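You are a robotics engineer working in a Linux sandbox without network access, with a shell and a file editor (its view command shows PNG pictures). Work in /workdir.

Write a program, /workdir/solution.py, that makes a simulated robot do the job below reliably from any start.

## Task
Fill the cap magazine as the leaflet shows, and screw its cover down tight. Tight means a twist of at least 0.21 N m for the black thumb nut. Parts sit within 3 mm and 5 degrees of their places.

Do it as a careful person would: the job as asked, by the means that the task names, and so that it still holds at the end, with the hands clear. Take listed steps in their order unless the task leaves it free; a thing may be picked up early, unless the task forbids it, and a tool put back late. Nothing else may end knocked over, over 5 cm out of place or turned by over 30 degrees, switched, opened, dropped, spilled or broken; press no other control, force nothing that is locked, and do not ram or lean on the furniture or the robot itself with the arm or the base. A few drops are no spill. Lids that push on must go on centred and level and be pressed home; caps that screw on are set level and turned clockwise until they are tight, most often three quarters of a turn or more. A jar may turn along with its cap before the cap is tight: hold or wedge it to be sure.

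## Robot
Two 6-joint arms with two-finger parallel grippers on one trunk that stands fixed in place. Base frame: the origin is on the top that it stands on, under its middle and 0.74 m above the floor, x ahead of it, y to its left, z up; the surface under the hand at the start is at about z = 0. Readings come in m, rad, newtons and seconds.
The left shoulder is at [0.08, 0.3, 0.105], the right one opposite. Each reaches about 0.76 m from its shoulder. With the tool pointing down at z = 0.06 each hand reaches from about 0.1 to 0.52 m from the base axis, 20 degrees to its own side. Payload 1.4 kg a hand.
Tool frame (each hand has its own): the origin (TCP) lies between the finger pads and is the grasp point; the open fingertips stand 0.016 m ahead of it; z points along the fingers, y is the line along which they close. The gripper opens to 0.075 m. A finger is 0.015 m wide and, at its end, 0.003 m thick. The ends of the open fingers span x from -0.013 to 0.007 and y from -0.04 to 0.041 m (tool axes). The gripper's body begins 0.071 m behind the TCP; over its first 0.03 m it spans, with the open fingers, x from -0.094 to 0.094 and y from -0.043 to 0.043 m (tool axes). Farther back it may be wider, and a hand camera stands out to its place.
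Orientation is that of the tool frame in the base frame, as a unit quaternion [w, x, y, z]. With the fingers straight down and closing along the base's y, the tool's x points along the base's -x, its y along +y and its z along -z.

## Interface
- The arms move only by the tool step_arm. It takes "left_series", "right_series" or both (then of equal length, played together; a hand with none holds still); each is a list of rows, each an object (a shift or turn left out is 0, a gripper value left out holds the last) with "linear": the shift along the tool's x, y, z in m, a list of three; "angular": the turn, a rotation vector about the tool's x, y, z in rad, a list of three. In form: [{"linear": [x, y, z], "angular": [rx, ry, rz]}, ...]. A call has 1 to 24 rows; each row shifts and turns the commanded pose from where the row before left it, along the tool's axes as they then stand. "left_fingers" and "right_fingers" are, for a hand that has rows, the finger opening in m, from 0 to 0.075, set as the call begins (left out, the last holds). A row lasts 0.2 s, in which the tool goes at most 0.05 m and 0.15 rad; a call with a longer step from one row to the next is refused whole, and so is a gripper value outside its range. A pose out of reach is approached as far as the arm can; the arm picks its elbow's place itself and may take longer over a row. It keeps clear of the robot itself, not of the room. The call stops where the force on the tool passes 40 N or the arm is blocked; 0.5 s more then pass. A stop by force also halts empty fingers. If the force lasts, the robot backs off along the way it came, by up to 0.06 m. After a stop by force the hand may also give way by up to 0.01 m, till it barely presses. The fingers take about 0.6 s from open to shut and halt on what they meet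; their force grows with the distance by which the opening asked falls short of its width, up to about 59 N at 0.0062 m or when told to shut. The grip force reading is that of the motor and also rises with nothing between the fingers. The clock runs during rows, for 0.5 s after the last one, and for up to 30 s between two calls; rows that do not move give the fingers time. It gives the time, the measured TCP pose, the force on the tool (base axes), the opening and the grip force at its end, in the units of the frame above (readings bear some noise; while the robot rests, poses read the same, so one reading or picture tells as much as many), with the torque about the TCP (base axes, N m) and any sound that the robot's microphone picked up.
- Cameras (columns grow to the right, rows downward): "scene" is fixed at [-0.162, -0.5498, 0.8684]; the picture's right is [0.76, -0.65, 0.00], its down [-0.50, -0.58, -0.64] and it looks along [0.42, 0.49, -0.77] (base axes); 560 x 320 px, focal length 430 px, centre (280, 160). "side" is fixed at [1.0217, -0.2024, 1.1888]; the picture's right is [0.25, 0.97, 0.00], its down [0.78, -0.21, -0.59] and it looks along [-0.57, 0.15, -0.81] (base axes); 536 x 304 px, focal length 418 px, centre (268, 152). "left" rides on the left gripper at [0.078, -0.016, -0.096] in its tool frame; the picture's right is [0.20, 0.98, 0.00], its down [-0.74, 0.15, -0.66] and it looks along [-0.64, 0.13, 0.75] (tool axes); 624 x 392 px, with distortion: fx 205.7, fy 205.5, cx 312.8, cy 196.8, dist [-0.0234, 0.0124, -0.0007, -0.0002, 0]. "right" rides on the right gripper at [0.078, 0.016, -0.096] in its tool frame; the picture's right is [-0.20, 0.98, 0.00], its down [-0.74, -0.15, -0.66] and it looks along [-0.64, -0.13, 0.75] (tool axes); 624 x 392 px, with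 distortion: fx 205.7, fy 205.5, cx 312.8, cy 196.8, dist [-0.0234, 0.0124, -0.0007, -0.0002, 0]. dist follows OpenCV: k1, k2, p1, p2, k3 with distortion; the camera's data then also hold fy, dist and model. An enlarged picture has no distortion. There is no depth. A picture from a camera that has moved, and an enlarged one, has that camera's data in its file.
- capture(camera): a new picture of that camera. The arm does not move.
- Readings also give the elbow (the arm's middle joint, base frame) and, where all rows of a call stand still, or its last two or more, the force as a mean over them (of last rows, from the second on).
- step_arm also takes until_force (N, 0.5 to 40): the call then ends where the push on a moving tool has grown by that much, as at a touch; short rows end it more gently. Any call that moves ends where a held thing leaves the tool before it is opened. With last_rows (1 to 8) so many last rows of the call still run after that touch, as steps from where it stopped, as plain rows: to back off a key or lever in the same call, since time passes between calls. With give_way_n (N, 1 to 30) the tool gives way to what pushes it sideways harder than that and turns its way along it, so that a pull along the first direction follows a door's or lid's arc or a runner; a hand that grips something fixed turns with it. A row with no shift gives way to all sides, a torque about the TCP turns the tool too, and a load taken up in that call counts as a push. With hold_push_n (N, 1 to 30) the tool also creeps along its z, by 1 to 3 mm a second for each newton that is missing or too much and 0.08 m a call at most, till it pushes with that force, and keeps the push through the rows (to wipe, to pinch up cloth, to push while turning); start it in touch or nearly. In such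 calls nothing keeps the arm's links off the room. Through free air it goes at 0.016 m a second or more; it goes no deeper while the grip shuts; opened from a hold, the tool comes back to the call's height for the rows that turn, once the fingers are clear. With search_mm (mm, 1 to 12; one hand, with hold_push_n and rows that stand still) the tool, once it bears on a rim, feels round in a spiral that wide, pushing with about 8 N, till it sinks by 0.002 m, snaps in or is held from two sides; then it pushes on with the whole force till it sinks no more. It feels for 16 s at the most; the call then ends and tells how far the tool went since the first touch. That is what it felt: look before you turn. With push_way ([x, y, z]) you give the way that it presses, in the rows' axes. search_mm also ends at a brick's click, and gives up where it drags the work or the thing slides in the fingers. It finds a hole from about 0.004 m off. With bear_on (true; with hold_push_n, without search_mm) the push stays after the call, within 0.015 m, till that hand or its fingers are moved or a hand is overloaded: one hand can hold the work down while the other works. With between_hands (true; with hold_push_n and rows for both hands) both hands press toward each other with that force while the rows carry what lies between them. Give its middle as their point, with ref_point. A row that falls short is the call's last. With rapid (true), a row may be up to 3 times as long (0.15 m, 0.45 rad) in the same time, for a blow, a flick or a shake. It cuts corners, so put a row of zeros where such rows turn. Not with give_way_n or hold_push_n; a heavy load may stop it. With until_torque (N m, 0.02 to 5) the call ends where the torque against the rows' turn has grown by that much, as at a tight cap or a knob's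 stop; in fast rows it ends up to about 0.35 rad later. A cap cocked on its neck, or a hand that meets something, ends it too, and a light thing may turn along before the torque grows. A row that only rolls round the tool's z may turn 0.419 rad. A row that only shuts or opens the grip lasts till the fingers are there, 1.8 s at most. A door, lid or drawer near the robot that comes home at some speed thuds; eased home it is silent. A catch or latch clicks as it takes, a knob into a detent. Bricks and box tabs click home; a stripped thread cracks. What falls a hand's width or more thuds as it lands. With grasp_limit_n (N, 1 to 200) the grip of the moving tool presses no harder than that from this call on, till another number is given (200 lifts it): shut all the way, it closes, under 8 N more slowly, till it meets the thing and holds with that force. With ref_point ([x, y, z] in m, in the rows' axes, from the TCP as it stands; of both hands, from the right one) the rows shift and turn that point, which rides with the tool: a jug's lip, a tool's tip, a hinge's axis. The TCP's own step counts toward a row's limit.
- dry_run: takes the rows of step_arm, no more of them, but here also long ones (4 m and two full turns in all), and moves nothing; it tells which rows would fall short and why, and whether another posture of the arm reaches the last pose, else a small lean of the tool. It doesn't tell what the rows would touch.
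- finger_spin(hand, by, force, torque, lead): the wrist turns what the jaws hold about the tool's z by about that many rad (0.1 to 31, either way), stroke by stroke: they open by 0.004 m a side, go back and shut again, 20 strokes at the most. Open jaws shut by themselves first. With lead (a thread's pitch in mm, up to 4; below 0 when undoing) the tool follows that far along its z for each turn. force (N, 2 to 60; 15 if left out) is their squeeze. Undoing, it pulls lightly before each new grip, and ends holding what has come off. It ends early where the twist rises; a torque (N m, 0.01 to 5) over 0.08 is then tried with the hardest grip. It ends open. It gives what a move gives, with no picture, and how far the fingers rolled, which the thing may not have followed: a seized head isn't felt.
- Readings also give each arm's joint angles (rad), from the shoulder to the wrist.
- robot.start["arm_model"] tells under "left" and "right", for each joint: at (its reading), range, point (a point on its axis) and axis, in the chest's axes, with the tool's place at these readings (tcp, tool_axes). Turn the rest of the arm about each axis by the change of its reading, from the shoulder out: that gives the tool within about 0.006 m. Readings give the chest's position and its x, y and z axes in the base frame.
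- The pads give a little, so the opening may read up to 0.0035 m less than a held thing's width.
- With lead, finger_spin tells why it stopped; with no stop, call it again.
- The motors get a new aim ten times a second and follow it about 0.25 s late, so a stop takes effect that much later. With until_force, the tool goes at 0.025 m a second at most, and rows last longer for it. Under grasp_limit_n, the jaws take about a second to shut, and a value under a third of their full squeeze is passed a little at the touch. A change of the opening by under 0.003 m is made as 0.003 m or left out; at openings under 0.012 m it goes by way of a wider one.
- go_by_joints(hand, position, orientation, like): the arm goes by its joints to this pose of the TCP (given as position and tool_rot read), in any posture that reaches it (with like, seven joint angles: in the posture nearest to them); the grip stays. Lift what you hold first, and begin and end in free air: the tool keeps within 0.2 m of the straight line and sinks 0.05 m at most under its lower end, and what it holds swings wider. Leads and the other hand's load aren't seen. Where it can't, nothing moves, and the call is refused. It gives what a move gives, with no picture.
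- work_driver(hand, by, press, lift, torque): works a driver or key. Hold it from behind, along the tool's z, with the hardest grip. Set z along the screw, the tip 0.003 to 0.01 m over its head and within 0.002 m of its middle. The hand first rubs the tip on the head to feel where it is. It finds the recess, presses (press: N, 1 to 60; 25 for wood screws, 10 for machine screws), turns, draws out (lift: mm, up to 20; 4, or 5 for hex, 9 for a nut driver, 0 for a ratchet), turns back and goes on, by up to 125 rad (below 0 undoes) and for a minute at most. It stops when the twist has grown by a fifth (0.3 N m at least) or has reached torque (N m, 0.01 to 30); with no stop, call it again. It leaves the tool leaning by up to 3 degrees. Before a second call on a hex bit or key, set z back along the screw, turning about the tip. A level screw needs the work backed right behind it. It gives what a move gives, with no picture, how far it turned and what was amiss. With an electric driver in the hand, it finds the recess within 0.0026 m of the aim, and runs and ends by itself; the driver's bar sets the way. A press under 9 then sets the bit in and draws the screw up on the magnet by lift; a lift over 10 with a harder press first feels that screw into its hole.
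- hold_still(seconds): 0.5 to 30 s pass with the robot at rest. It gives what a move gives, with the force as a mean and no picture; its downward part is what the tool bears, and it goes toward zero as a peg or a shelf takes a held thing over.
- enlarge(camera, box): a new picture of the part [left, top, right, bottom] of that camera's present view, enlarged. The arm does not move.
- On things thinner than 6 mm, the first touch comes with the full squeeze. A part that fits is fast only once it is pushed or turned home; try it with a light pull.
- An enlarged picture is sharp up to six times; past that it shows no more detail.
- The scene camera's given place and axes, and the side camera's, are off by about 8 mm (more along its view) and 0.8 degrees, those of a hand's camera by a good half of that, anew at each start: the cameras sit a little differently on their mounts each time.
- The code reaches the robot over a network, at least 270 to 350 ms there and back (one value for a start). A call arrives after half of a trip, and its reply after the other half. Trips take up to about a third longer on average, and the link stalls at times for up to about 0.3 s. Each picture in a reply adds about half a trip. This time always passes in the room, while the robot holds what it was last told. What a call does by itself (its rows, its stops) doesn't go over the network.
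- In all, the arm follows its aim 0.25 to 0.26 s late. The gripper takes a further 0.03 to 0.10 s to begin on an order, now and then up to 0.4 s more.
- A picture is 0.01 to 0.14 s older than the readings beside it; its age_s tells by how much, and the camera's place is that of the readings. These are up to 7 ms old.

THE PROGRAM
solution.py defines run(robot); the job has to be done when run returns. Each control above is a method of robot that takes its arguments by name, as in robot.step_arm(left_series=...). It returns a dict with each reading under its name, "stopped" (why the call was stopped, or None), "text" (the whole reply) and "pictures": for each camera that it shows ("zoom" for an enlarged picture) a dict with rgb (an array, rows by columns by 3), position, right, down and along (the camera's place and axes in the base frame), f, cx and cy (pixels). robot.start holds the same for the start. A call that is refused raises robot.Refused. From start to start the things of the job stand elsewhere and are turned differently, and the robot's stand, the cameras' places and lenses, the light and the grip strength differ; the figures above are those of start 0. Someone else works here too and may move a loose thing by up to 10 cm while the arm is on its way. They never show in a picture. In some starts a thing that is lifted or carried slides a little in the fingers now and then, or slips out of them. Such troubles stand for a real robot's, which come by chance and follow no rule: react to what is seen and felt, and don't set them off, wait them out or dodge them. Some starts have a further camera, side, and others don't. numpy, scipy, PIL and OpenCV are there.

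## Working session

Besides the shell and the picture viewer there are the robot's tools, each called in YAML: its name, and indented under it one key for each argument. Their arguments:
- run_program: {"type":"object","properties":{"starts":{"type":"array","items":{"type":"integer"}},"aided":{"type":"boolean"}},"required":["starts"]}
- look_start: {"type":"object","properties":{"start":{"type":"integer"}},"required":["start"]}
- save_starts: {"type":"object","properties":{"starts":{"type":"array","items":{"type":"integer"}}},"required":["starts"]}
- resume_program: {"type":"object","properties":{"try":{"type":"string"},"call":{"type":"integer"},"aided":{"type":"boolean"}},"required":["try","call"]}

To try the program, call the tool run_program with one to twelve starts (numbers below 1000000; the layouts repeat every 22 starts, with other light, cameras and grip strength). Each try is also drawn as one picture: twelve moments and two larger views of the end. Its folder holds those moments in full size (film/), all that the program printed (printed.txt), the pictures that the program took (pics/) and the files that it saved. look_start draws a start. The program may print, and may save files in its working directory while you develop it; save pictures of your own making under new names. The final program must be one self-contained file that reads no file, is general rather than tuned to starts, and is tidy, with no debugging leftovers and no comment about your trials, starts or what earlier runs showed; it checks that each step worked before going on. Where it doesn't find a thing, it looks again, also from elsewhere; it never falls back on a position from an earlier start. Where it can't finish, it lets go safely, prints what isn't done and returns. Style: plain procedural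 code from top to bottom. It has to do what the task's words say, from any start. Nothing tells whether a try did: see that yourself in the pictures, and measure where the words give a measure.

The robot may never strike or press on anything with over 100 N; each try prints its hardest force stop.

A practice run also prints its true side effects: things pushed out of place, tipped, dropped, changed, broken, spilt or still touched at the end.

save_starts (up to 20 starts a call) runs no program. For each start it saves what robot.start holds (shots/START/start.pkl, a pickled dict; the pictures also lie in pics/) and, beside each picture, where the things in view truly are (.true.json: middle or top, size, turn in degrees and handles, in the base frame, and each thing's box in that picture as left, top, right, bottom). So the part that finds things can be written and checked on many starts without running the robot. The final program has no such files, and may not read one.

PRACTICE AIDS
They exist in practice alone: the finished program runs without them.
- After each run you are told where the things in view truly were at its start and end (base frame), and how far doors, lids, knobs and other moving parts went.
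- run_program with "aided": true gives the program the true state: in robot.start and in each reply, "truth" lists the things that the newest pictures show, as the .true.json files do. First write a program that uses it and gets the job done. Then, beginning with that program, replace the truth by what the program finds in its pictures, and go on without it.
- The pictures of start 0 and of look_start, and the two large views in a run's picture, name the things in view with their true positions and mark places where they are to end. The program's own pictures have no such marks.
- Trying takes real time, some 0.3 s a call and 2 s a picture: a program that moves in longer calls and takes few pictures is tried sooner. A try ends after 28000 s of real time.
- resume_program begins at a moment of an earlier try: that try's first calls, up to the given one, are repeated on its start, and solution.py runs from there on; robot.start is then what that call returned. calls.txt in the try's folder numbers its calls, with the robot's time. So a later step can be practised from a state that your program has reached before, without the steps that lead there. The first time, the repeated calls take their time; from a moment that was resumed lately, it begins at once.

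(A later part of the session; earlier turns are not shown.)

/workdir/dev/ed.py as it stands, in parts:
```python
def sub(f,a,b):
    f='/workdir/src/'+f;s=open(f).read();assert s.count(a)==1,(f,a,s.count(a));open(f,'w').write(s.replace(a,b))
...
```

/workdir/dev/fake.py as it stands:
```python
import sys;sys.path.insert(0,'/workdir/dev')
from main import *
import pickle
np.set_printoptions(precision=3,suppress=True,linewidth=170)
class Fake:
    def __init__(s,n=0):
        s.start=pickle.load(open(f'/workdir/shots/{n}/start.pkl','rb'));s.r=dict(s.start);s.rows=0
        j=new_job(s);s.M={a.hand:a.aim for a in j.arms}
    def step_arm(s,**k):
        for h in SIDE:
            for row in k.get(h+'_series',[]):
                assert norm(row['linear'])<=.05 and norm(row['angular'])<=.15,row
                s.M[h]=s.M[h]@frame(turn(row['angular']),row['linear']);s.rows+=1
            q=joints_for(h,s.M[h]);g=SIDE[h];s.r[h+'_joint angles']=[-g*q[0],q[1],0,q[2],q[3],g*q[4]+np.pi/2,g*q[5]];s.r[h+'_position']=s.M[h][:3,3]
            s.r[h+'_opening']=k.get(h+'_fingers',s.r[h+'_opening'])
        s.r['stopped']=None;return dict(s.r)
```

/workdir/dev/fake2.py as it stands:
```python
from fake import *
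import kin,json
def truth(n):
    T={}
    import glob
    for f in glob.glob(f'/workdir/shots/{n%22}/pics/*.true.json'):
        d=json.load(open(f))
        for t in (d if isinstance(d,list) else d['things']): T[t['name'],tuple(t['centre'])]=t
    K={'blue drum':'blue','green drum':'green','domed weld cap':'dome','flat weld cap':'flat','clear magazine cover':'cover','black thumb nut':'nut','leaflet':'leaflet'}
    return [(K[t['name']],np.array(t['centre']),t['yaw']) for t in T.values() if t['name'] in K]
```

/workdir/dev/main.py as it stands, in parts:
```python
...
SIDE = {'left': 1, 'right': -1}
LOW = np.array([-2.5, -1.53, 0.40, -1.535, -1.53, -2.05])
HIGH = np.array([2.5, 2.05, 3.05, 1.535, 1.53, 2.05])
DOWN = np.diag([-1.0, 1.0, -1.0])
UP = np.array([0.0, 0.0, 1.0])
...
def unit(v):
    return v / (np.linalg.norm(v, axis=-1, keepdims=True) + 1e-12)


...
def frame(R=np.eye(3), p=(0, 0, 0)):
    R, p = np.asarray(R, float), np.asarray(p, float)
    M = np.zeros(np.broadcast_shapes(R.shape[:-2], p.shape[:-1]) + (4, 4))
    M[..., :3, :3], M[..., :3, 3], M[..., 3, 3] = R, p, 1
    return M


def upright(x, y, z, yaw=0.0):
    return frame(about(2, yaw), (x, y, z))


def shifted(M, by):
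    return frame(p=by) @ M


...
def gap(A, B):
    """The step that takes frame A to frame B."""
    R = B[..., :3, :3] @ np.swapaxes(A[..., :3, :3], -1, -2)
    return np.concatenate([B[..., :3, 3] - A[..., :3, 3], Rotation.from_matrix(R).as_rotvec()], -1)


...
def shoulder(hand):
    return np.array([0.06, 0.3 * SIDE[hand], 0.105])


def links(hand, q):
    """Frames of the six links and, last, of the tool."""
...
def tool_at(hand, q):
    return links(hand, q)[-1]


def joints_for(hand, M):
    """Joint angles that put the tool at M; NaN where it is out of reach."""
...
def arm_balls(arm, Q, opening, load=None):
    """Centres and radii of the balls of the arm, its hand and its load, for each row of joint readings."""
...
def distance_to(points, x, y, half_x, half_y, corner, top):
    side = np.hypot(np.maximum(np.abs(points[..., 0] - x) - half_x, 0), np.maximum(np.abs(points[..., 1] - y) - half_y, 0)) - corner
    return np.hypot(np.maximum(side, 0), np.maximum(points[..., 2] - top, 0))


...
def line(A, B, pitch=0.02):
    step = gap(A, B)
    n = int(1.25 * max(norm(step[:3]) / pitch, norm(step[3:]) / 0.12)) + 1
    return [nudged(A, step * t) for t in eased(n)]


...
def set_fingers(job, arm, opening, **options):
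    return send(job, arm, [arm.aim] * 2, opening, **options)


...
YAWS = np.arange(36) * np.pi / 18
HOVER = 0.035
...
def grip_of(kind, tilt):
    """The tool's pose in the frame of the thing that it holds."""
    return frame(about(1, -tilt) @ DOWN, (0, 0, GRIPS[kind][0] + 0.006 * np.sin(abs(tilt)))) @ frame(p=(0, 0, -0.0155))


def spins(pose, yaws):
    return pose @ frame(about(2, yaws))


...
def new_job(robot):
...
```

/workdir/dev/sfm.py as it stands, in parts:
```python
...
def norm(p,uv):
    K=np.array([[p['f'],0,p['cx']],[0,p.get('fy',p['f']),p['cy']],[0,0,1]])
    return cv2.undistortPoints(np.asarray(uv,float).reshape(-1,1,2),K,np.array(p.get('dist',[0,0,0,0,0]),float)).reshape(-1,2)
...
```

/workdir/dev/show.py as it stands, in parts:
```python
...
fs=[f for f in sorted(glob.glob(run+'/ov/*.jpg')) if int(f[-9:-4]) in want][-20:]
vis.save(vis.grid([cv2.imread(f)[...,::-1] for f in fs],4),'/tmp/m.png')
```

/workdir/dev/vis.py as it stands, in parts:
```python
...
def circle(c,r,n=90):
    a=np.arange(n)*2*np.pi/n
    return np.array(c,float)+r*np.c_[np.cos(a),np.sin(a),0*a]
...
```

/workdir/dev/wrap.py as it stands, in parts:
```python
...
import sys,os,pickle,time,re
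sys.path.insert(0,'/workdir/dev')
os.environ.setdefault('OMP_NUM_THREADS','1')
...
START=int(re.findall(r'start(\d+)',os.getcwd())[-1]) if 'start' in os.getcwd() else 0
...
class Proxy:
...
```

```bash
cd /workdir && cat dev/wrap.py dev/res.py dev/sum.sh dev/ed.py dev/build.py; cat > /tmp/d.py <<'E'
import sys;sys.path.insert(0,'/workdir/dev')
import pickle,numpy as np,collections,re
from main import *
D=pickle.load(open('/workdir/runs/025_start14/dry.pkl','rb'))
print(collections.Counter(re.sub(r'[-\d.]+','#',t)[:260] for q,M,t in D).most_common(6))
E
OMP_NUM_THREADS=1 python3 /tmp/d.py
```

```text
"""dev helpers: call counting, logging, checkpoints"""
import sys,os,pickle,time,re
sys.path.insert(0,'/workdir/dev')
os.environ.setdefault('OMP_NUM_THREADS','1')
import main
from main import *
import vis
from fake2 import truth
cv2.setNumThreads(1)
np.set_printoptions(precision=3,suppress=True,linewidth=200)
START=int(re.findall(r'start(\d+)',os.getcwd())[-1]) if 'start' in os.getcwd() else 0
_out=[None]
def log(*a):
    if _out[0] is None: _out[0]=open('out.txt','w')
    print(f'[{Proxy.n} {Proxy.t:.0f}]',*a,file=_out[0],flush=True)
class Proxy:
    n=0;t=0;last=None
    def __init__(s,r): s.r=r;s.start=r.start;s.Refused=r.Refused
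    def __getattr__(s,name):
        f=getattr(s.r,name)
        def g(**k):
            Proxy.n+=1
            r=f(**k);Proxy.t=r.get('t',Proxy.t)
            if r.get('stopped'): log('STOP',name,r['stopped'])
            for key in r:
                if 'out of reach' in key: log('REACH',key,r[key])
                if 'sound' in key.lower() or 'heard' in key.lower(): log('SOUND',key,r[key])
            return r
        return g
def checkpoint(job,name):
    keep=job.robot,job.overviews,job.reply
    job.robot=None;job.overviews=[{k:v for k,v in p.items() if k!='edges'} for p in job.overviews] if name=='survey' else []
    job.reply={k:v for k,v in job.reply.items() if k!='pictures'}
    pickle.dump((job,Proxy.n),open(f'ck_{name}.pkl','wb'));job.robot,job.overviews,job.reply=keep
    log('CHECKPOINT',name,Proxy.n)
def restore(robot,path):
    job,n=pickle.load(open(path,'rb'));job.robot=Proxy(robot);Proxy.n=n
    for t in job.things+[s.thing for s in job.sightings if s.thing is not None]:
        for k in('holder','seat'): t.__dict__.setdefault(k,None)
    for k,v in dict(variety=0.,slack_nuts=0).items(): job.__dict__.setdefault(k,v)
    return job
def mm(v): return np.round(np.asarray(v)*1e3,1)
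def report(job):
    T=truth(START);offs=[]
    for t in job.things:
        c=[x for x in T if x[0]==t.kind and t.kind!='leaflet']
        if c: x=min(c,key=lambda x:norm(x[1][:2]-t.pose[:2,3]));offs.append((t,t.pose[:2,3]-x[1][:2]))
    m=np.median([o for _,o in offs],0)
    return f'common {mm(m)} '+'; '.join(f"{t.kind} {mm(norm(o-m)):.0f}/{sum(s.thing is t for s in job.sightings)}" for t,o in offs)+' | '+str({k:len(of_kind(job,k))-n for k,n in NEEDED.items() if len(of_kind(job,k))!=n})
def overlay(pic,kind,pose,col=(255,0,255)):
    im=pic['rgb'].copy()
    for u,v in showing(pic,MODELS[kind],pose)[1]: cv2.circle(im,(int(round(u)),int(round(v))),0,col,-1)
    return im
IMS=[];REC=[]
def rec(pic,**k):
    os.makedirs('rec',exist_ok=True);p={a:b for a,b in pic.items() if a!='edges'}
    p['rgb']=cv2.imencode('.png',p['rgb'])[1];p['free']=cv2.imencode('.png',p['free'].astype(np.uint8))[1]
    pickle.dump(dict(k,n=Proxy.n,pic=p),open(f'rec/{Proxy.n:05d}.pkl','wb'))
def load_rec(f):
    r=pickle.load(open(f,'rb'));p=r['pic'];p['rgb']=cv2.imdecode(p['rgb'],-1);p['free']=cv2.imdecode(p['free'],-1).astype(np.float32);return r
def tag(im,text,size=(400,250)):
    h,w=im.shape[:2];k=min(size[0]/w,size[1]/h);im=cv2.resize(im,None,fx=k,fy=k,interpolation=cv2.INTER_AREA)
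    cv2.putText(im,text,(2,12),0,.45,(255,255,0),1);return im
def over(pic,model,pose,text):
    im=pic['rgb'].copy();im[pic['free']<.5]=(im[pic['free']<.5]*.8+(0,0,40)).astype(np.uint8)
    for u,v in showing(pic,model,pose)[1]: cv2.circle(im,(int(round(u)),int(round(v))),1,(255,0,255),-1)
    os.makedirs('ov',exist_ok=True);cv2.imwrite(f'ov/{Proxy.n:05d}.jpg',tag(im,f'{Proxy.n} {text}')[...,::-1])
QUIET=[False]
def trace(fits=True,moves=True):
    def wrapf(name,after):
        f=getattr(main,name)
        def g(*a,**k):
            r=f(*a,**k);after(r,*a,**k);return r
        setattr(main,name,g);globals()[name]=g
    last={}
    wrapf('close_up',lambda r,*a,**k:last.update(pic=r))
    wrapf('model_of',lambda r,job,kind,pose:last.update(kind=kind))
    def m(r,pic,model,pose,reach,turns):
        if not QUIET[0]: log(f'  match {last.get("kind")} share {r[2]:.2f} d',mm(gap(pose,r[0])))
        if fits: over(pic,model,r[0],f'{r[2]:.2f}');rec(pic,what='match',model=model if len(model)<0 else len(model),guess=pose,pose=r[0],share=r[2],kind=last.get('kind'),reach=reach,turns=turns)
    wrapf('match',m)
    wrapf('best_fit',lambda r,*a,**k:last.update(share=max(r[2],0),prior=a[4] if len(a)>4 else None))
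    def l(r,job,arm):
        P=arm.load.pose;log(f"  load {arm.load.kind} ok={r} share {last['share']:.2f} p",mm(P[:3,3]),'up',P[:3,2],'open',mm(arm.opening))
        if fits: over(last['pic'],MODELS[arm.load.kind],P,f"load {last['share']:.2f}");rec(last['pic'],what='load',kind=arm.load.kind,pose=P,guess=last['prior'],share=last['share'])
    wrapf('sight_load',l)
    if moves:
        wrapf('shift_to',lambda r,job,arm,M,*a,**k:log('    shift',r,mm(gap(tool_pose(arm),M)),'F',job.reply[arm.hand+'_force']))
    def ph(job,arm,goal):
        f=main.shift_to;tr=[]
        def g(*a,**k):
            r=f(*a,**k);tr.append(str(mm(gap(goal,load_pose(arm))[:3]))+f" {job.reply[arm.hand+'_force'][2]:.0f}N");return r
        main.shift_to=g
        try: return _ph(job,arm,goal)
        finally: main.shift_to=f;log('   steps',re.sub(r' +',' ',' '.join(tr)))
    _ph=main.push_home;main.push_home=ph
    wrapf('press',lambda r,job,arm,*a,**k:log('  press',a,k,'F',job.reply[arm.hand+'_force']))
    if moves: wrapf('best_plan',lambda p,job,t,*a:log('plan',t.kind,t.pose[:2,3],None if p is None else (p.arm.hand,round(float(p.score),2),round(np.degrees(np.pi-lean(p.grip))))))
    wrapf('travel',lambda r,job,arm,*a,**k:r or log('  travel FAILED',arm.hand,a))
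    wrapf('pick',lambda r,job,p:log('pick',p.thing.kind,r,'open',mm(p.arm.opening),p.arm.hand,round(float(p.score),2),round(np.degrees(np.pi-lean(p.grip))),p.thing.pose[:2,3]))
    wrapf('push_home',lambda r,job,arm,goal:log('push_home',r,mm(gap(goal,load_pose(arm))),'F',job.reply[arm.hand+'_force']))
    wrapf('line_up',lambda r,job,arm,*a:log('line_up',None if r is None else mm(gap(r,load_pose(arm)))))
    wrapf('check_seated',lambda r,job,arm,kind,*a:log('SEATED',kind,r))
    wrapf('catch_thread',lambda r,job,arm,goal:log('catch_thread',r,mm(gap(goal,load_pose(arm))[:3]),'F',job.reply[arm.hand+'_force']))
    wrapf('follow',lambda r,job,arm,T,**k:(k and not r or len(T)==6) and log('    follow',r,len(T),'z',mm(tool_pose(arm)[:3,3]-T[-1][:3,3]),'F',job.reply[arm.hand+'_force'],'T',job.reply[arm.hand+'_wrist_torque'],'q6',round(arm.q[5],3),'grip',job.reply[arm.hand+'_gripper_force']))
    wrapf('wind_up',lambda r,job,arm,*a:log('wind_up',round(r,3),'idle',a[-1]))
    wrapf('grasp',lambda r,job,p:p.thing.loose or log('TRUE_UP',r,p.thing.kind,askew(job,p.thing)))
    wrapf('screw_down',lambda r,*a:log('screw_down',r))
    wrapf('set_down',lambda r,job,arm,spot:log('SET DOWN',spot[:2,3],arm.load is None))
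    wrapf('find_again',lambda r,job,kind,p:log('FIND AGAIN',kind,p,'lacking',lacking(job,kind),[t.pose[:2,3] for t in of_kind(job,kind,True)]))
    wrapf('relay_plan',lambda r,job,t,g:log('RELAY',t.kind,t.pose[:2,3],r and (r.goal[:2,3],r.score)))
    def sv(job):
        QUIET[0]=True;_survey(job);QUIET[0]=False;log('SURVEY',report(job),'mag',[(t.pose[:2,3],round(heading(t.pose),3)) for t in of_kind(job,'magazine')],'edges',job.edges);checkpoint(job,'survey')
    _survey=main.survey;main.survey=sv
    def fp(r,job,kind):
        n=sum(not t.loose for t in job.things if t.kind not in('magazine','leaflet'));log('FIT',kind,r,n);checkpoint(job,str(n) if r else 'fail')
        if r and kind in('dome','flat'): log('  spin',[round(np.degrees(wrap(t.spin-heading(of_kind(job,'magazine')[0].pose)-np.pi,2*np.pi/5)),1) for t in job.things if t.kind in SPINDLE_Y])
    wrapf('fit_part',fp)
def guarded(f,*a):
    import traceback
    try: f(*a)
    except Exception: log('CRASH',traceback.format_exc());print('CRASH')
def rest(robot,path,n):
    job=restore(robot,'/workdir/runs/'+path)
    order=['blue','green']+['dome']*5+['flat']*5+['cover']+['nut']*2
    for k in order[sum(not t.loose for t in job.things if t.kind not in('magazine','leaflet')):][:n]:
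        if not main.fit_part(job,k): break
import sys
open('/workdir/solution.py','w').write(f"""import sys;sys.path.insert(0,'/workdir/dev')
import wrap;wrap.trace(moves=False)
from wrap import *
def run(robot):
  guarded(rest,robot,'{sys.argv[1]}/ck_{sys.argv[2]}.pkl',{sys.argv[3] if len(sys.argv)>3 else 99})
""")
import pickle;sys.path.insert(0,'/workdir/dev');print('call',pickle.load(open(f'/workdir/runs/{sys.argv[1]}/ck_{sys.argv[2]}.pkl','rb'))[1])
for d in /workdir/runs/$1*; do echo "== $(basename $d) $(tail -1 $d/out.txt | cut -c1-40)"; grep -E "SURVEY" $d/out.txt | sed 's/SURVEY.*|/SURVEY/;s/mag .*//' ; grep -E "SOUND|CRASH|Error|False|FAILED|press|RELAY|FIND|None|TRUE_UP|wind_up|STOP" $d/out.txt | grep -vE "torque grew|follow False|it sank" | sed 's/np.float64//g;s/array//g;s/  */ /g'| cut -c1-${2:-130} | head -${3:-16}; done
def sub(f,a,b):
    f='/workdir/src/'+f;s=open(f).read();assert s.count(a)==1,(f,a,s.count(a));open(f,'w').write(s.replace(a,b))
def redef(f,name,new):
    f='/workdir/src/'+f;s=open(f).read();a=s.index('def '+name+'(');b=s.find('\n\n\n',a);b=len(s) if b<0 else b
    open(f,'w').write(s[:a]+new.strip('\n')+(s[b:] if b<len(s) else '\n'))
import glob
src='\n\n'.join(open(f).read() for f in sorted(glob.glob('/workdir/src/*.py')))
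open('/workdir/dev/main.py','w').write(src)
[('every row is in reach', 178), ("left hand would fall short: row # (row #: the arm would meet the robot's body; short by # m and # rad; no clear posture reaches the last pose from here; it does with the tool turned by [#, #, #] rad about the base axes)", 44), ("left hand would fall short: row # (row #: the arm would meet the robot's body; short by # m and # rad; no clear posture reaches the last pose from here)", 28), ("left hand would fall short: row #, # (row #: the arm would meet the robot's body; short by # m and # rad; no clear posture reaches the last pose from here)", 6), ("left hand would fall short: row #, # (row #: the arm would meet the robot's body; short by # m and # rad; no clear posture reaches the last pose from here; it does with the tool turned by [#, #, #] rad about the base axes)", 3), ("left hand would fall short: row # (row #: the arm would meet the robot's body; short by # m and # rad; another posture of the arm reaches the last pose)", 1)]
```

```bash
cd /workdir && cat > /tmp/d.py <<'E'
import sys;sys.path.insert(0,'/workdir/dev')
import pickle,numpy as np,collections,re
from main import *
from scipy.optimize import differential_evolution
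D=pickle.load(open('/workdir/runs/025_start14/dry.pkl','rb'))
Q=np.array([d[0] for d in D]);bad=np.array(['body' in d[2] for d in D])
arm=SimpleNamespace(hand='left',error=np.zeros(21))
P,R=arm_balls(arm,Q,0.075)
print(P.shape)
S=shoulder('left')
def best_thr(d):
    o=np.argsort(d);c=[(bad[o][k:].sum()+(~bad[o][:k]).sum(),d[o][k],k) for k in range(len(d))];e=min(c);return e[0],round(e[1],4),'max bad',round(d[bad].max(),4),'min good',round(d[~bad].min(),4)
hand=slice(6,None)
for top in (0.02,0.045,0.07,0.1,0.14,0.2):
    d=(distance_to(P[:,hand],*S[:2],0,0,0.05,top)-R[hand]).min(1);print(top,best_thr(d))
# in link-1 frame, per part
F=links('left',Q)
L=np.einsum('nij,nkj->nki',inv(F[0])[:,:3,:3],P)+inv(F[0])[:,None,:3,3]
names={'finger':slice(6,52),'rail':slice(52,64),'motor':slice(64,67),'cam':slice(67,71)}
for n,s in names.items():
    d=(distance_to(P[:,s],*S[:2],0,0,0.05,0.14)-R[s]).min(1);print(n,best_thr(d))
import matplotlib;matplotlib.use('Agg');import matplotlib.pyplot as plt
fig,ax=plt.subplots(1,3,figsize=(15,5))
d=(distance_to(P[:,hand],*S[:2],0,0,0.05,.14)-R[hand]);k=d.argmin(1)+6;pts=P[np.arange(len(P)),k];rr=R[k]
dirn=unit((pts-S)*(1,1,0));pts2=pts-dirn*rr[:,None]
ax[0].scatter(*(pts2-S)[:,:2].T,c=np.where(bad,'r','g'),s=12);ax[0].set_aspect(1)
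ax[1].scatter(norm((pts2-S)[:,:2],axis=1),pts2[:,2],c=np.where(bad,'r','g'),s=12)
ax[2].scatter(norm((pts2-S)[:,:2],axis=1),k,c=np.where(bad,'r','g'),s=12)
plt.tight_layout();plt.savefig('/tmp/m.png',dpi=70)
E
OMP_NUM_THREADS=1 python3 /tmp/d.py
```

```text
(260, 71, 3)
0.02 (np.int64(28), np.float64(0.0492), 'max bad', np.float64(0.1153), 'min good', np.float64(0.0305))
0.045 (np.int64(26), np.float64(0.0428), 'max bad', np.float64(0.0968), 'min good', np.float64(0.0158))
0.07 (np.int64(22), np.float64(0.0311), 'max bad', np.float64(0.0811), 'min good', np.float64(0.0156))
0.1 (np.int64(18), np.float64(0.0322), 'max bad', np.float64(0.0678), 'min good', np.float64(0.0156))
0.14 (np.int64(12), np.float64(0.0118), 'max bad', np.float64(0.0632), 'min good', np.float64(-0.0023))
0.2 (np.int64(13), np.float64(0.0122), 'max bad', np.float64(0.0632), 'min good', np.float64(-0.0122))
finger (np.int64(34), np.float64(0.0322), 'max bad', np.float64(0.1384), 'min good', np.float64(0.0131))
rail (np.int64(30), np.float64(0.0481), 'max bad', np.float64(0.138), 'min good', np.float64(0.0091))
motor (np.int64(31), np.float64(0.0742), 'max bad', np.float64(0.163), 'min good', np.float64(0.0369))
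cam (np.int64(38), np.float64(0.0222), 'max bad', np.float64(0.0753), 'min good', np.float64(-0.0023))Traceback (most recent call last):
  File "/tmp/d.py", line 22, in <module>
    import matplotlib;matplotlib.use('Agg');import matplotlib.pyplot as plt
    ^^^^^^^^^^^^^^^^^
ModuleNotFoundError: No module named 'matplotlib'
```

```bash
cd /workdir && cat > /tmp/d.py <<'E'
import sys;sys.path.insert(0,'/workdir/dev')
import pickle,numpy as np,collections,re
from main import *
D=pickle.load(open('/workdir/runs/025_start14/dry.pkl','rb'))
Q=np.array([d[0] for d in D]);bad=np.array(['body' in d[2] for d in D])
arm=SimpleNamespace(hand='left',error=np.zeros(21))
P,R=arm_balls(arm,Q,0.075)
S=shoulder('left');hand=slice(6,None)
d=(distance_to(P[:,hand],*S[:2],0,0,0.05,.14)-R[hand]);k=d.argmin(1)+6;pts=P[np.arange(len(P)),k];dm=d.min(1)
np.set_printoptions(precision=3,suppress=True,linewidth=200)
for i in np.argsort(dm):
    if (bad[i] and dm[i]>0.004) or (not bad[i] and dm[i]<0.016): print('BAD ' if bad[i] else 'good',round(dm[i],3),k[i],pts[i]-S*(1,1,0),Q[i].round(2),re.findall(r'short by ([\d.]+)',D[i][2]), 'tcp',D[i][1][:3,3]-S*(1,1,0))
E
OMP_NUM_THREADS=1 python3 /tmp/d.py
```

```text
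good -0.002 68 [ 0.055 -0.044  0.148] [ 0.2  -0.78  2.55  1.14  0.16  0.58] [] tcp [0.105 0.023 0.059]
good 0.003 67 [0.072 0.027 0.138] [-0.65 -0.47  2.53  1.08 -0.   -0.69] [] tcp [ 0.105 -0.045  0.038]
BAD  0.005 24 [0.008 0.063 0.098] [ 1.29 -0.54  2.54  1.14 -0.    0.79] ['0.03'] tcp [0.059 0.088 0.043]
good 0.008 67 [ 0.05  -0.036  0.17 ] [ 0.04 -0.31  2.38  1.21 -0.02  0.17] [] tcp [ 0.108 -0.008  0.06 ]
BAD  0.008 47 [ 0.064 -0.02   0.091] [-0.31 -0.3   2.51  1.15  0.17 -0.66] ['0.012'] tcp [0.101 0.026 0.039]
good 0.01 67 [ 0.08  -0.013  0.154] [ 0.03 -0.03  2.31  1.14  0.   -0.01] [] tcp [0.127 0.004 0.036]
BAD  0.01 24 [ 0.05  -0.048  0.117] [-1.08 -0.63  2.49  1.18  0.1   0.79] ['0.007'] tcp [ 0.039 -0.104  0.062]
BAD  0.011 67 [ 0.049 -0.006  0.175] [-0.4  -0.2   2.37  1.25  0.06 -0.21] ['0.017'] tcp [ 0.097 -0.02   0.057]
BAD  0.011 24 [ 0.068 -0.016  0.09 ] [ 0.05 -0.23  2.51  1.15 -0.28  0.76] ['0.007'] tcp [ 0.095 -0.071  0.041]
BAD  0.011 24 [ 0.068 -0.017  0.099] [-0.57 -0.66  2.57  1.09  0.24  1.01] ['0.012'] tcp [ 0.104 -0.062  0.045]
BAD  0.011 67 [ 0.085 -0.004  0.107] [ 0.23 -0.51  2.53  0.73  0.03  0.07] ['0.01'] tcp [0.186 0.045 0.046]
BAD  0.011 24 [0.013 0.069 0.093] [ 1.46 -0.56  2.55  1.1   0.13  1.23] ['0.032'] tcp [0.033 0.122 0.038]
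good 0.012 67 [0.018 0.082 0.151] [ 0.99 -0.25  2.34  1.05 -0.   -0.38] [] tcp [0.073 0.14  0.051]
good 0.013 67 [ 0.081 -0.032  0.128] [ 0.29 -0.3   2.47  0.97 -0.    0.33] [] tcp [0.135 0.026 0.028]
good 0.013 47 [0.072 0.009 0.113] [ 0.07 -0.55  2.46  1.3  -0.4  -1.75] [] tcp [ 0.126 -0.015  0.061]
good 0.014 69 [ 0.016 -0.085  0.151] [-0.9  -0.78  2.57  1.06  0.29  0.76] [] tcp [ 0.091 -0.087  0.056]
good 0.015 67 [0.037 0.081 0.143] [ 0.71 -0.34  2.37  0.99 -0.06 -0.48] [] tcp [0.122 0.117 0.054]
good 0.015 67 [0.011 0.061 0.177] [ 0.57 -0.27  2.4   1.26  0.12 -0.44] [] tcp [0.056 0.083 0.06 ]
BAD  0.016 22 [0.07  0.028 0.076] [ 0.49 -0.28  2.47  1.18 -0.16  0.61] ['0.004'] tcp [ 0.107 -0.002  0.046]
BAD  0.017 47 [0.046 0.06  0.091] [ 1.09 -0.55  2.56  1.05 -0.11 -0.93] ['0.008'] tcp [0.042 0.117 0.036]
BAD  0.017 67 [ 0.045 -0.027  0.181] [-0.1  -0.22  2.35  1.28 -0.01  0.05] ['0.011'] tcp [ 0.093 -0.013  0.063]
BAD  0.018 10 [ 0.034 -0.062  0.045] [-0.95 -0.25  2.42  1.22 -0.13  0.47] ['0.021'] tcp [ 0.021 -0.101  0.053]
BAD  0.02 67 [0.039 0.01  0.184] [ 0.74 -0.27  2.38  1.31 -0.01  0.02] ['0.021'] tcp [0.062 0.055 0.067]
BAD  0.038 47 [0.038 0.089 0.082] [ 0.85 -0.32  2.52  1.    0.13 -1.18] ['0.003'] tcp [0.047 0.146 0.028]
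BAD  0.041 6 [ 0.039 -0.084  0.043] [-1.07 -0.15  2.33  1.21 -0.12  0.43] ['0.008'] tcp [ 0.023 -0.12   0.055]
BAD  0.063 67 [ 0.047 -0.129  0.129] [-1.45  0.01  2.21  0.92 -0.   -0.38] ['0.009'] tcp [ 0.042 -0.209  0.029]
```

```bash
cd /workdir && cat dev/fake2.py | grep -A14 "def truth"; cat > /tmp/d.py <<'E'
import sys;sys.path.insert(0,'/workdir/dev')
import pickle,numpy as np,collections,re
from main import *
from fake2 import truth
np.set_printoptions(precision=3,suppress=True,linewidth=200)
L=[]
for s in range(22):
    try: T=truth(s)
    except Exception as e: print(s,e);continue
    for x in T:
        p=np.array(x[1][:2]);r=min(norm(p-shoulder(h)[:2]) for h in SIDE)
        L.append((r,s,x[0],p,norm(p)))
L.sort(key=lambda a:a[0])
for l in L[:14]: print(round(l[0],3),*l[1:4])
print('far');
for l in [l for l in L if l[2]!='leaflet'][-5:]: print(round(l[0],3),*l[1:4])
print('mast');L.sort(key=lambda a:a[4])
for l in L[:6]: print(round(l[4],3),*l[1:4])
arm=SimpleNamespace(hand='left',error=np.zeros(21));S=shoulder('left')
for r in (0.09,.1,.11,.12,.13,.15,.17):
    out=[]
    for tilt in np.radians([-23,-16,-8,0,8,16]):
        M=spins(upright(S[0]+r,S[1],0),YAWS)@grip_of('dome',tilt)
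        Q=joints_for('left',np.array([M,shifted(M,HOVER*UP)]))
        ok=np.all((Q>LOW+.05)&(Q<HIGH-.05),(0,2))
        if not ok.any(): out.append('-');continue
        P,R=arm_balls(arm,Q[:,ok],0.032)
        d=(distance_to(P[...,6:,:],*S[:2],0,0,0.05,.14)-R[6:]).min((0,2));k=d.argmax()
        out.append(f'{d[k]*1e3:.0f}(q6 {Q[0,ok][k,5]:.1f} q4 {Q[0,ok][k,3]:.1f})')
    print(r,out)
E
OMP_NUM_THREADS=1 python3 /tmp/d.py
```

```text
def truth(n):
    T={}
    import glob
    for f in glob.glob(f'/workdir/shots/{n%22}/pics/*.true.json'):
        d=json.load(open(f))
        for t in (d if isinstance(d,list) else d['things']): T[t['name'],tuple(t['centre'])]=t
    K={'blue drum':'blue','green drum':'green','domed weld cap':'dome','flat weld cap':'flat','clear magazine cover':'cover','black thumb nut':'nut','leaflet':'leaflet'}
    return [(K[t['name']],np.array(t['centre']),t['yaw']) for t in T.values() if t['name'] in K]
0.087 2 flat [ 0.131 -0.351]
0.088 7 dome [0.145 0.324]
0.095 7 nut [ 0.152 -0.278]
0.101 13 flat [ 0.158 -0.277]
0.104 4 flat [ 0.124 -0.218]
0.109 2 flat [ 0.156 -0.249]
0.112 21 flat [ 0.145 -0.373]
0.113 17 flat [ 0.129 -0.211]
0.116 4 dome [ 0.171 -0.265]
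0.118 14 dome [0.118 0.403]
0.118 6 dome [0.169 0.346]
0.118 21 nut [ 0.177 -0.282]
0.12 12 flat [ 0.177 -0.275]
0.123 11 flat [ 0.169 -0.244]
far
0.547 18 dome [0.532 0.023]
0.549 18 flat [ 0.48  -0.654]
0.558 13 dome [ 0.534 -0.005]
0.558 2 nut [ 0.471 -0.678]
0.567 3 dome [0.559 0.03 ]
mast
0.095 11 dome [0.062 0.072]
0.1 1 flat [0.1   0.006]
0.101 10 flat [ 0.101 -0.002]
0.105 14 flat [0.1   0.031]
0.113 8 flat [ 0.061 -0.095]
0.114 12 green [ 0.01  -0.114]
0.09 ['21(q6 0.4 q4 1.1)', '19(q6 0.5 q4 1.1)', '12(q6 0.6 q4 1.1)', '5(q6 0.6 q4 1.1)', '-5(q6 0.7 q4 1.1)', '-8(q6 -1.7 q4 1.2)']
0.1 ['31(q6 0.5 q4 1.1)', '28(q6 0.5 q4 1.1)', '21(q6 0.6 q4 1.1)', '14(q6 0.6 q4 1.1)', '4(q6 0.7 q4 1.1)', '2(q6 1.7 q4 1.2)']
0.11 ['41(q6 0.5 q4 1.1)', '38(q6 0.6 q4 1.1)', '30(q6 0.7 q4 1.1)', '22(q6 0.6 q4 1.0)', '14(q6 0.8 q4 1.0)', '12(q6 1.6 q4 1.2)']
0.12 ['50(q6 0.5 q4 1.1)', '47(q6 0.6 q4 1.1)', '40(q6 0.7 q4 1.0)', '31(q6 0.6 q4 1.0)', '24(q6 0.8 q4 1.0)', '22(q6 -1.6 q4 1.1)']
0.13 ['60(q6 0.5 q4 1.1)', '57(q6 0.6 q4 1.1)', '50(q6 0.7 q4 1.0)', '40(q6 0.8 q4 1.0)', '34(q6 0.8 q4 1.0)', '32(q6 1.6 q4 1.1)']
0.15 ['80(q6 0.6 q4 1.1)', '75(q6 0.6 q4 1.0)', '69(q6 0.7 q4 1.0)', '60(q6 0.8 q4 1.0)', '54(q6 0.8 q4 0.9)', '52(q6 1.6 q4 1.1)']
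0.17 ['100(q6 0.6 q4 1.1)', '95(q6 0.7 q4 1.0)', '88(q6 0.8 q4 1.0)', '80(q6 0.9 q4 0.9)', '72(q6 1.5 q4 1.0)', '72(q6 -1.6 q4 1.0)']
```

```bash
cd /workdir && cat > solution.py <<'E'
import sys;sys.path.insert(0,'/workdir/dev')
from wrap import *
def run(robot):
    job=new_job(Proxy(robot));arm=job.arms[0];out=[]
    set_fingers(job,arm,[0.032,0.032,0.045,0.075][START%4])
    rng=np.random.default_rng([0,1,2,0][START%4])
    A=SimpleNamespace(hand='left',error=np.zeros(21));S=shoulder('left')
    while len(out)<450:
        tilt=rng.choice(np.radians([0,8,-8,16,-16,23,-23]));yaw=rng.uniform(-np.pi,np.pi);z=rng.uniform(.0,.045)
        if rng.random()<.6: p=upright(*S[:2],0,rng.uniform(-1.5,1.5))@upright(rng.uniform(.075,.17),0,z,yaw)
        else: p=upright(0,0,0,rng.uniform(-.6,1.6))@upright(rng.uniform(.085,.17),0,z,yaw)
        M=p@grip_of('dome',tilt);q=joints_for('left',M)
        if not np.all((q>LOW)&(q<HIGH)): continue
        P,R=arm_balls(A,q,0.032);x,y,zz=P[6:].T
        g=np.min(np.array([distance_to(P[6:],*S[:2],0,0,.05,.14),distance_to(P[6:],0,0,0,0,.05,.045),np.hypot(x+.15*zz,y)-.035])-R[6:])
        if not 0<g<.06 or (g>.035 and rng.random()<.6): continue
        via=joints_for('left',upright(*S[:2],0,q[0])@frame(DOWN,(0.2,0,.08)));via[5]=q[5]/2
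        poses=np.array([arm.aim,*tool_at('left',np.vstack([np.linspace(arm.q,via*(.3,1,1,1,1,1),3)[1:],np.linspace(via*(.3,1,1,1,1,1),q,5)[1:]]))])
        rows=[{'linear':s[:3].tolist(),'angular':s[3:].tolist()} for s in gap(np.eye(4),inv(poses[:-1])@poses[1:])]
        try: t=robot.dry_run(left_series=rows)['text']
        except robot.Refused as e: t='REFUSED '+str(e)
        out.append((q,M,t))
    pickle.dump(out,open('dry.pkl','wb'))
E
```

```text
(no output)
```

run_program:
  starts: [0,1,2,3]

```text
start 0: the program ran to its end; ended at 145 s after 451 calls; force stops 0; side effects: none; picture: runs/026_start0/film.png
truly, at the start (base frame, m): blue drum middle [0.191, 0.221, 0.015], turned 70.0 degrees; domed weld cap middle [0.518, 0.323, 0.011], turned 180.0 degrees; domed weld cap middle [0.525, 0.225, 0.011], turned -154.0 degrees; domed weld cap middle [0.198, 0.128, 0.011], turned 166.0 degrees; domed weld cap middle [0.361, 0.38, 0.011], turned -142.0 degrees; domed weld cap middle [0.528, 0.076, 0.011], turned -11.0 degrees; green drum middle [0.135, -0.068, 0.015], turned -99.0 degrees; flat weld cap middle [0.286, -0.199, 0.011], turned 97.0 degrees; flat weld cap middle [0.377, -0.412, 0.011], turned -137.0 degrees; flat weld cap middle [0.524, -0.354, 0.011], turned 76.0 degrees; flat weld cap middle [0.149, -0.183, 0.011], turned -4.0 degrees; clear magazine cover middle [0.443, 0.005, 0.013], turned -89.0 degrees; black thumb nut middle [0.237, -0.383, 0.008], turned 175.0 degrees; black thumb nut middle [0.291, -0.269, 0.008], turned 102.0 degrees; leaflet middle [0.654, -0.025, 0.133], turned -90.0 degrees
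truly, at the end (base frame, m): blue drum middle [0.191, 0.221, 0.015], turned 70.0 degrees; domed weld cap middle [0.518, 0.323, 0.011], turned 180.0 degrees; domed weld cap middle [0.525, 0.225, 0.011], turned -154.0 degrees; domed weld cap middle [0.198, 0.128, 0.011], turned 166.0 degrees; domed weld cap middle [0.361, 0.38, 0.011], turned -142.0 degrees; domed weld cap middle [0.528, 0.076, 0.011], turned -11.0 degrees; green drum middle [0.135, -0.068, 0.015], turned -99.0 degrees; flat weld cap middle [0.286, -0.199, 0.011], turned 97.0 degrees; flat weld cap middle [0.377, -0.412, 0.011], turned -137.0 degrees; flat weld cap middle [0.524, -0.354, 0.011], turned 76.0 degrees; flat weld cap middle [0.149, -0.183, 0.011], turned -4.0 degrees; clear magazine cover middle [0.443, 0.005, 0.013], turned -89.0 degrees; black thumb nut middle [0.237, -0.383, 0.008], turned 175.0 degrees; black thumb nut middle [0.291, -0.269, 0.008], turned 102.0 degrees; leaflet middle [0.654, -0.025, 0.133], turned -90.0 degrees

start 1: the program ran to its end; ended at 169 s after 451 calls; force stops 0; side effects: none; picture: runs/026_start1/film.png
truly, at the start (base frame, m): blue drum middle [0.181, 0.193, 0.015], turned -162.0 degrees; domed weld cap middle [0.225, 0.299, 0.011], turned 21.0 degrees; domed weld cap middle [0.586, 0.302, 0.011], turned -163.0 degrees; domed weld cap middle [0.152, 0.088, 0.011], turned -30.0 degrees; domed weld cap middle [0.511, 0.207, 0.011], turned -179.0 degrees; domed weld cap middle [0.506, 0.338, 0.011], turned 121.0 degrees; green drum middle [0.218, -0.239, 0.015], turned -87.0 degrees; flat weld cap middle [0.297, -0.279, 0.011], turned 109.0 degrees; flat weld cap middle [0.149, -0.026, 0.011], turned -82.0 degrees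; flat weld cap middle [0.382, -0.434, 0.011], turned -132.0 degrees; flat weld cap middle [0.447, -0.35, 0.011], turned 72.0 degrees; flat weld cap middle [0.1, 0.006, 0.011], turned -159.0 degrees; clear magazine cover middle [0.464, 0.017, 0.013], turned -82.0 degrees; black thumb nut middle [0.227, -0.371, 0.008], turned -93.0 degrees; black thumb nut middle [0.311, -0.374, 0.008], turned 63.0 degrees; leaflet middle [0.654, 0.0, 0.133], turned -92.0 degrees
truly, at the end (base frame, m): blue drum middle [0.181, 0.193, 0.015], turned -162.0 degrees; domed weld cap middle [0.225, 0.299, 0.011], turned 21.0 degrees; domed weld cap middle [0.586, 0.302, 0.011], turned -163.0 degrees; domed weld cap middle [0.152, 0.088, 0.011], turned -30.0 degrees; domed weld cap middle [0.511, 0.207, 0.011], turned -179.0 degrees; domed weld cap middle [0.506, 0.338, 0.011], turned 121.0 degrees; green drum middle [0.218, -0.239, 0.015], turned -87.0 degrees; flat weld cap middle [0.297, -0.279, 0.011], turned 109.0 degrees; flat weld cap middle [0.149, -0.026, 0.011], turned -82.0 degrees; flat weld cap middle [0.382, -0.434, 0.011], turned -132.0 degrees; flat weld cap middle [0.447, -0.35, 0.011], turned 72.0 degrees; flat weld cap middle [0.1, 0.006, 0.011], turned -159.0 degrees; clear magazine cover middle [0.464, 0.017, 0.013], turned -82.0 degrees; black thumb nut middle [0.227, -0.371, 0.008], turned -93.0 degrees; black thumb nut middle [0.311, -0.374, 0.008], turned 63.0 degrees; leaflet middle [0.654, 0.0, 0.133], turned -92.0 degrees

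start 2: the program ran to its end; ended at 150 s after 451 calls; force stops 0; side effects: none; picture: runs/026_start2/film.png
truly, at the start (base frame, m): blue drum middle [0.249, -0.007, 0.015], turned 0.0 degrees; domed weld cap middle [0.268, -0.101, 0.011], turned 118.0 degrees; domed weld cap middle [0.198, -0.151, 0.011], turned -78.0 degrees; domed weld cap middle [0.446, -0.167, 0.011], turned 108.0 degrees; domed weld cap middle [0.507, -0.025, 0.011], turned -12.0 degrees; domed weld cap middle [0.515, 0.07, 0.011], turned -75.0 degrees; green drum middle [0.287, -0.524, 0.015], turned -34.0 degrees; flat weld cap middle [0.162, -0.686, 0.011], turned 129.0 degrees; flat weld cap middle [0.131, -0.351, 0.011], turned 7.0 degrees; flat weld cap middle [0.093, -0.599, 0.011], turned 60.0 degrees; flat weld cap middle [0.156, -0.249, 0.011], turned 97.0 degrees; flat weld cap middle [0.494, -0.512, 0.011], turned -42.0 degrees; clear magazine cover middle [0.452, -0.312, 0.013], turned -90.0 degrees; black thumb nut middle [0.471, -0.678, 0.008], turned -100.0 degrees; black thumb nut middle [0.066, -0.472, 0.008], turned -134.0 degrees
truly, at the end (base frame, m): blue drum middle [0.249, -0.007, 0.015], turned 0.0 degrees; domed weld cap middle [0.268, -0.101, 0.011], turned 118.0 degrees; domed weld cap middle [0.198, -0.151, 0.011], turned -78.0 degrees; domed weld cap middle [0.446, -0.167, 0.011], turned 108.0 degrees; domed weld cap middle [0.507, -0.025, 0.011], turned -12.0 degrees; domed weld cap middle [0.515, 0.07, 0.011], turned -75.0 degrees; green drum middle [0.287, -0.524, 0.015], turned -34.0 degrees; flat weld cap middle [0.162, -0.686, 0.011], turned 129.0 degrees; flat weld cap middle [0.131, -0.351, 0.011], turned 7.0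 degrees; flat weld cap middle [0.093, -0.599, 0.011], turned 60.0 degrees; flat weld cap middle [0.156, -0.249, 0.011], turned 97.0 degrees; flat weld cap middle [0.494, -0.512, 0.011], turned -42.0 degrees; clear magazine cover middle [0.452, -0.312, 0.013], turned -90.0 degrees; black thumb nut middle [0.471, -0.678, 0.008], turned -100.0 degrees; black thumb nut middle [0.066, -0.472, 0.008], turned -134.0 degrees

start 3: the program ran to its end; ended at 140 s after 451 calls; force stops 0; side effects: none; picture: runs/026_start3/film.png
truly, at the start (base frame, m): blue drum middle [0.238, -0.026, 0.015], turned -143.0 degrees; domed weld cap middle [0.559, 0.03, 0.011], turned -52.0 degrees; domed weld cap middle [0.494, -0.028, 0.011], turned -66.0 degrees; domed weld cap middle [0.495, -0.145, 0.011], turned 8.0 degrees; domed weld cap middle [0.434, 0.076, 0.011], turned -165.0 degrees; domed weld cap middle [0.11, -0.149, 0.011], turned -157.0 degrees; green drum middle [0.13, -0.44, 0.015], turned 29.0 degrees; flat weld cap middle [0.095, -0.679, 0.011], turned 47.0 degrees; flat weld cap middle [0.326, -0.603, 0.011], turned 111.0 degrees; flat weld cap middle [0.144, -0.631, 0.011], turned -28.0 degrees; flat weld cap middle [0.429, -0.676, 0.011], turned -86.0 degrees; flat weld cap middle [0.257, -0.601, 0.011], turned -117.0 degrees; clear magazine cover middle [0.428, -0.321, 0.013], turned -91.0 degrees; black thumb nut middle [0.283, -0.487, 0.008], turned -14.0 degrees; black thumb nut middle [0.261, -0.725, 0.008], turned -27.0 degrees; leaflet middle [0.641, -0.249, 0.133], turned -96.0 degrees
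truly, at the end (base frame, m): blue drum middle [0.238, -0.026, 0.015], turned -143.0 degrees; domed weld cap middle [0.559, 0.03, 0.011], turned -52.0 degrees; domed weld cap middle [0.494, -0.028, 0.011], turned -66.0 degrees; domed weld cap middle [0.495, -0.145, 0.011], turned 8.0 degrees; domed weld cap middle [0.434, 0.076, 0.011], turned -165.0 degrees; domed weld cap middle [0.11, -0.149, 0.011], turned -157.0 degrees; green drum middle [0.13, -0.44, 0.015], turned 29.0 degrees; flat weld cap middle [0.095, -0.679, 0.011], turned 47.0 degrees; flat weld cap middle [0.326, -0.603, 0.011], turned 111.0 degrees; flat weld cap middle [0.144, -0.631, 0.011], turned -28.0 degrees; flat weld cap middle [0.429, -0.676, 0.011], turned -86.0 degrees; flat weld cap middle [0.257, -0.601, 0.011], turned -117.0 degrees; clear magazine cover middle [0.428, -0.321, 0.013], turned -91.0 degrees; black thumb nut middle [0.283, -0.487, 0.008], turned -14.0 degrees; black thumb nut middle [0.261, -0.725, 0.008], turned -27.0 degrees; leaflet middle [0.641, -0.249, 0.133], turned -96.0 degrees
```

```bash
cd /workdir && cat > /tmp/d.py <<'E'
import sys;sys.path.insert(0,'/workdir/dev')
import pickle,numpy as np,collections,re
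from main import *
np.set_printoptions(precision=3,suppress=True,linewidth=200)
Ds=[pickle.load(open(f'/workdir/runs/026_start{s}/dry.pkl','rb')) for s in range(4)]
b=[np.array(['body' in d[2] for d in D]) for D in Ds]
print([x.sum() for x in b],'paired',(b[0]&b[3]).sum(),(b[0]&~b[3]).sum(),(~b[0]&b[3]).sum())
print(collections.Counter(re.sub(r'[\d]+\.[\d]+','#',t)[:90] for D in Ds for q,M,t in D).most_common(9))
D=Ds[0]+Ds[1];Q=np.array([d[0] for d in D]);bad=np.array(['body' in d[2] for d in D])
arm=SimpleNamespace(hand='left',error=np.zeros(21))
P,R=arm_balls(arm,Q,0.032);S=shoulder('left');x,y,z=np.moveaxis(P,-1,0)
G=np.array([distance_to(P,*S[:2],0,0,.05,.14),distance_to(P,0,0,0,0,.05,.045),np.hypot(x+.15*z,y)-.035])-R
G[:,:,:6]=1
im=np.full((900,1300,3),255,np.uint8)
for i in range(len(Q)):
    w,k=np.unravel_index(G[:,i].argmin(),G[:,i].shape);c=S*(1,1,0) if w==0 else np.zeros(3)
    p=P[i,k]-c;p=p-unit(p*(1,1,0))*R[k];col=(0,0,255) if bad[i] else (0,160,0)
    ox=0 if w==0 else 650
    cv2.circle(im,(int(ox+300-p[1]*2200),int(330-p[0]*2200)),3,col,-1)
    cv2.circle(im,(int(ox+50+norm(p[:2])*4000),int(890-p[2]*2200)),3,col,-1 if k<52 else 1)
for ox in(0,650):
    cv2.circle(im,(ox+300,330),110,(0,0,0),1)
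    for r in(.05,.075,.1): cv2.line(im,(int(ox+50+r*4000),450),(int(ox+50+r*4000),890),(200,200,200),1)
    for h in(0,.05,.1,.15): cv2.line(im,(ox+50,int(890-h*2200)),(ox+600,int(890-h*2200)),(200,200,200),1)
cv2.imwrite('/tmp/m.png',im)
E
OMP_NUM_THREADS=1 python3 /tmp/d.py
```

```text
[np.int64(116), np.int64(97), np.int64(132), np.int64(210)] paired 116 0 94
[('every row is in reach', 1245), ("left hand would fall short: row 6 (row 6: the arm would meet the robot's body; short by # ", 474), ("left hand would fall short: row 5, 6 (row 5: the arm would meet the robot's body; short by", 80), ("left hand would fall short: row 5 (row 5: the arm would meet the robot's body; short by # ", 1)]
```

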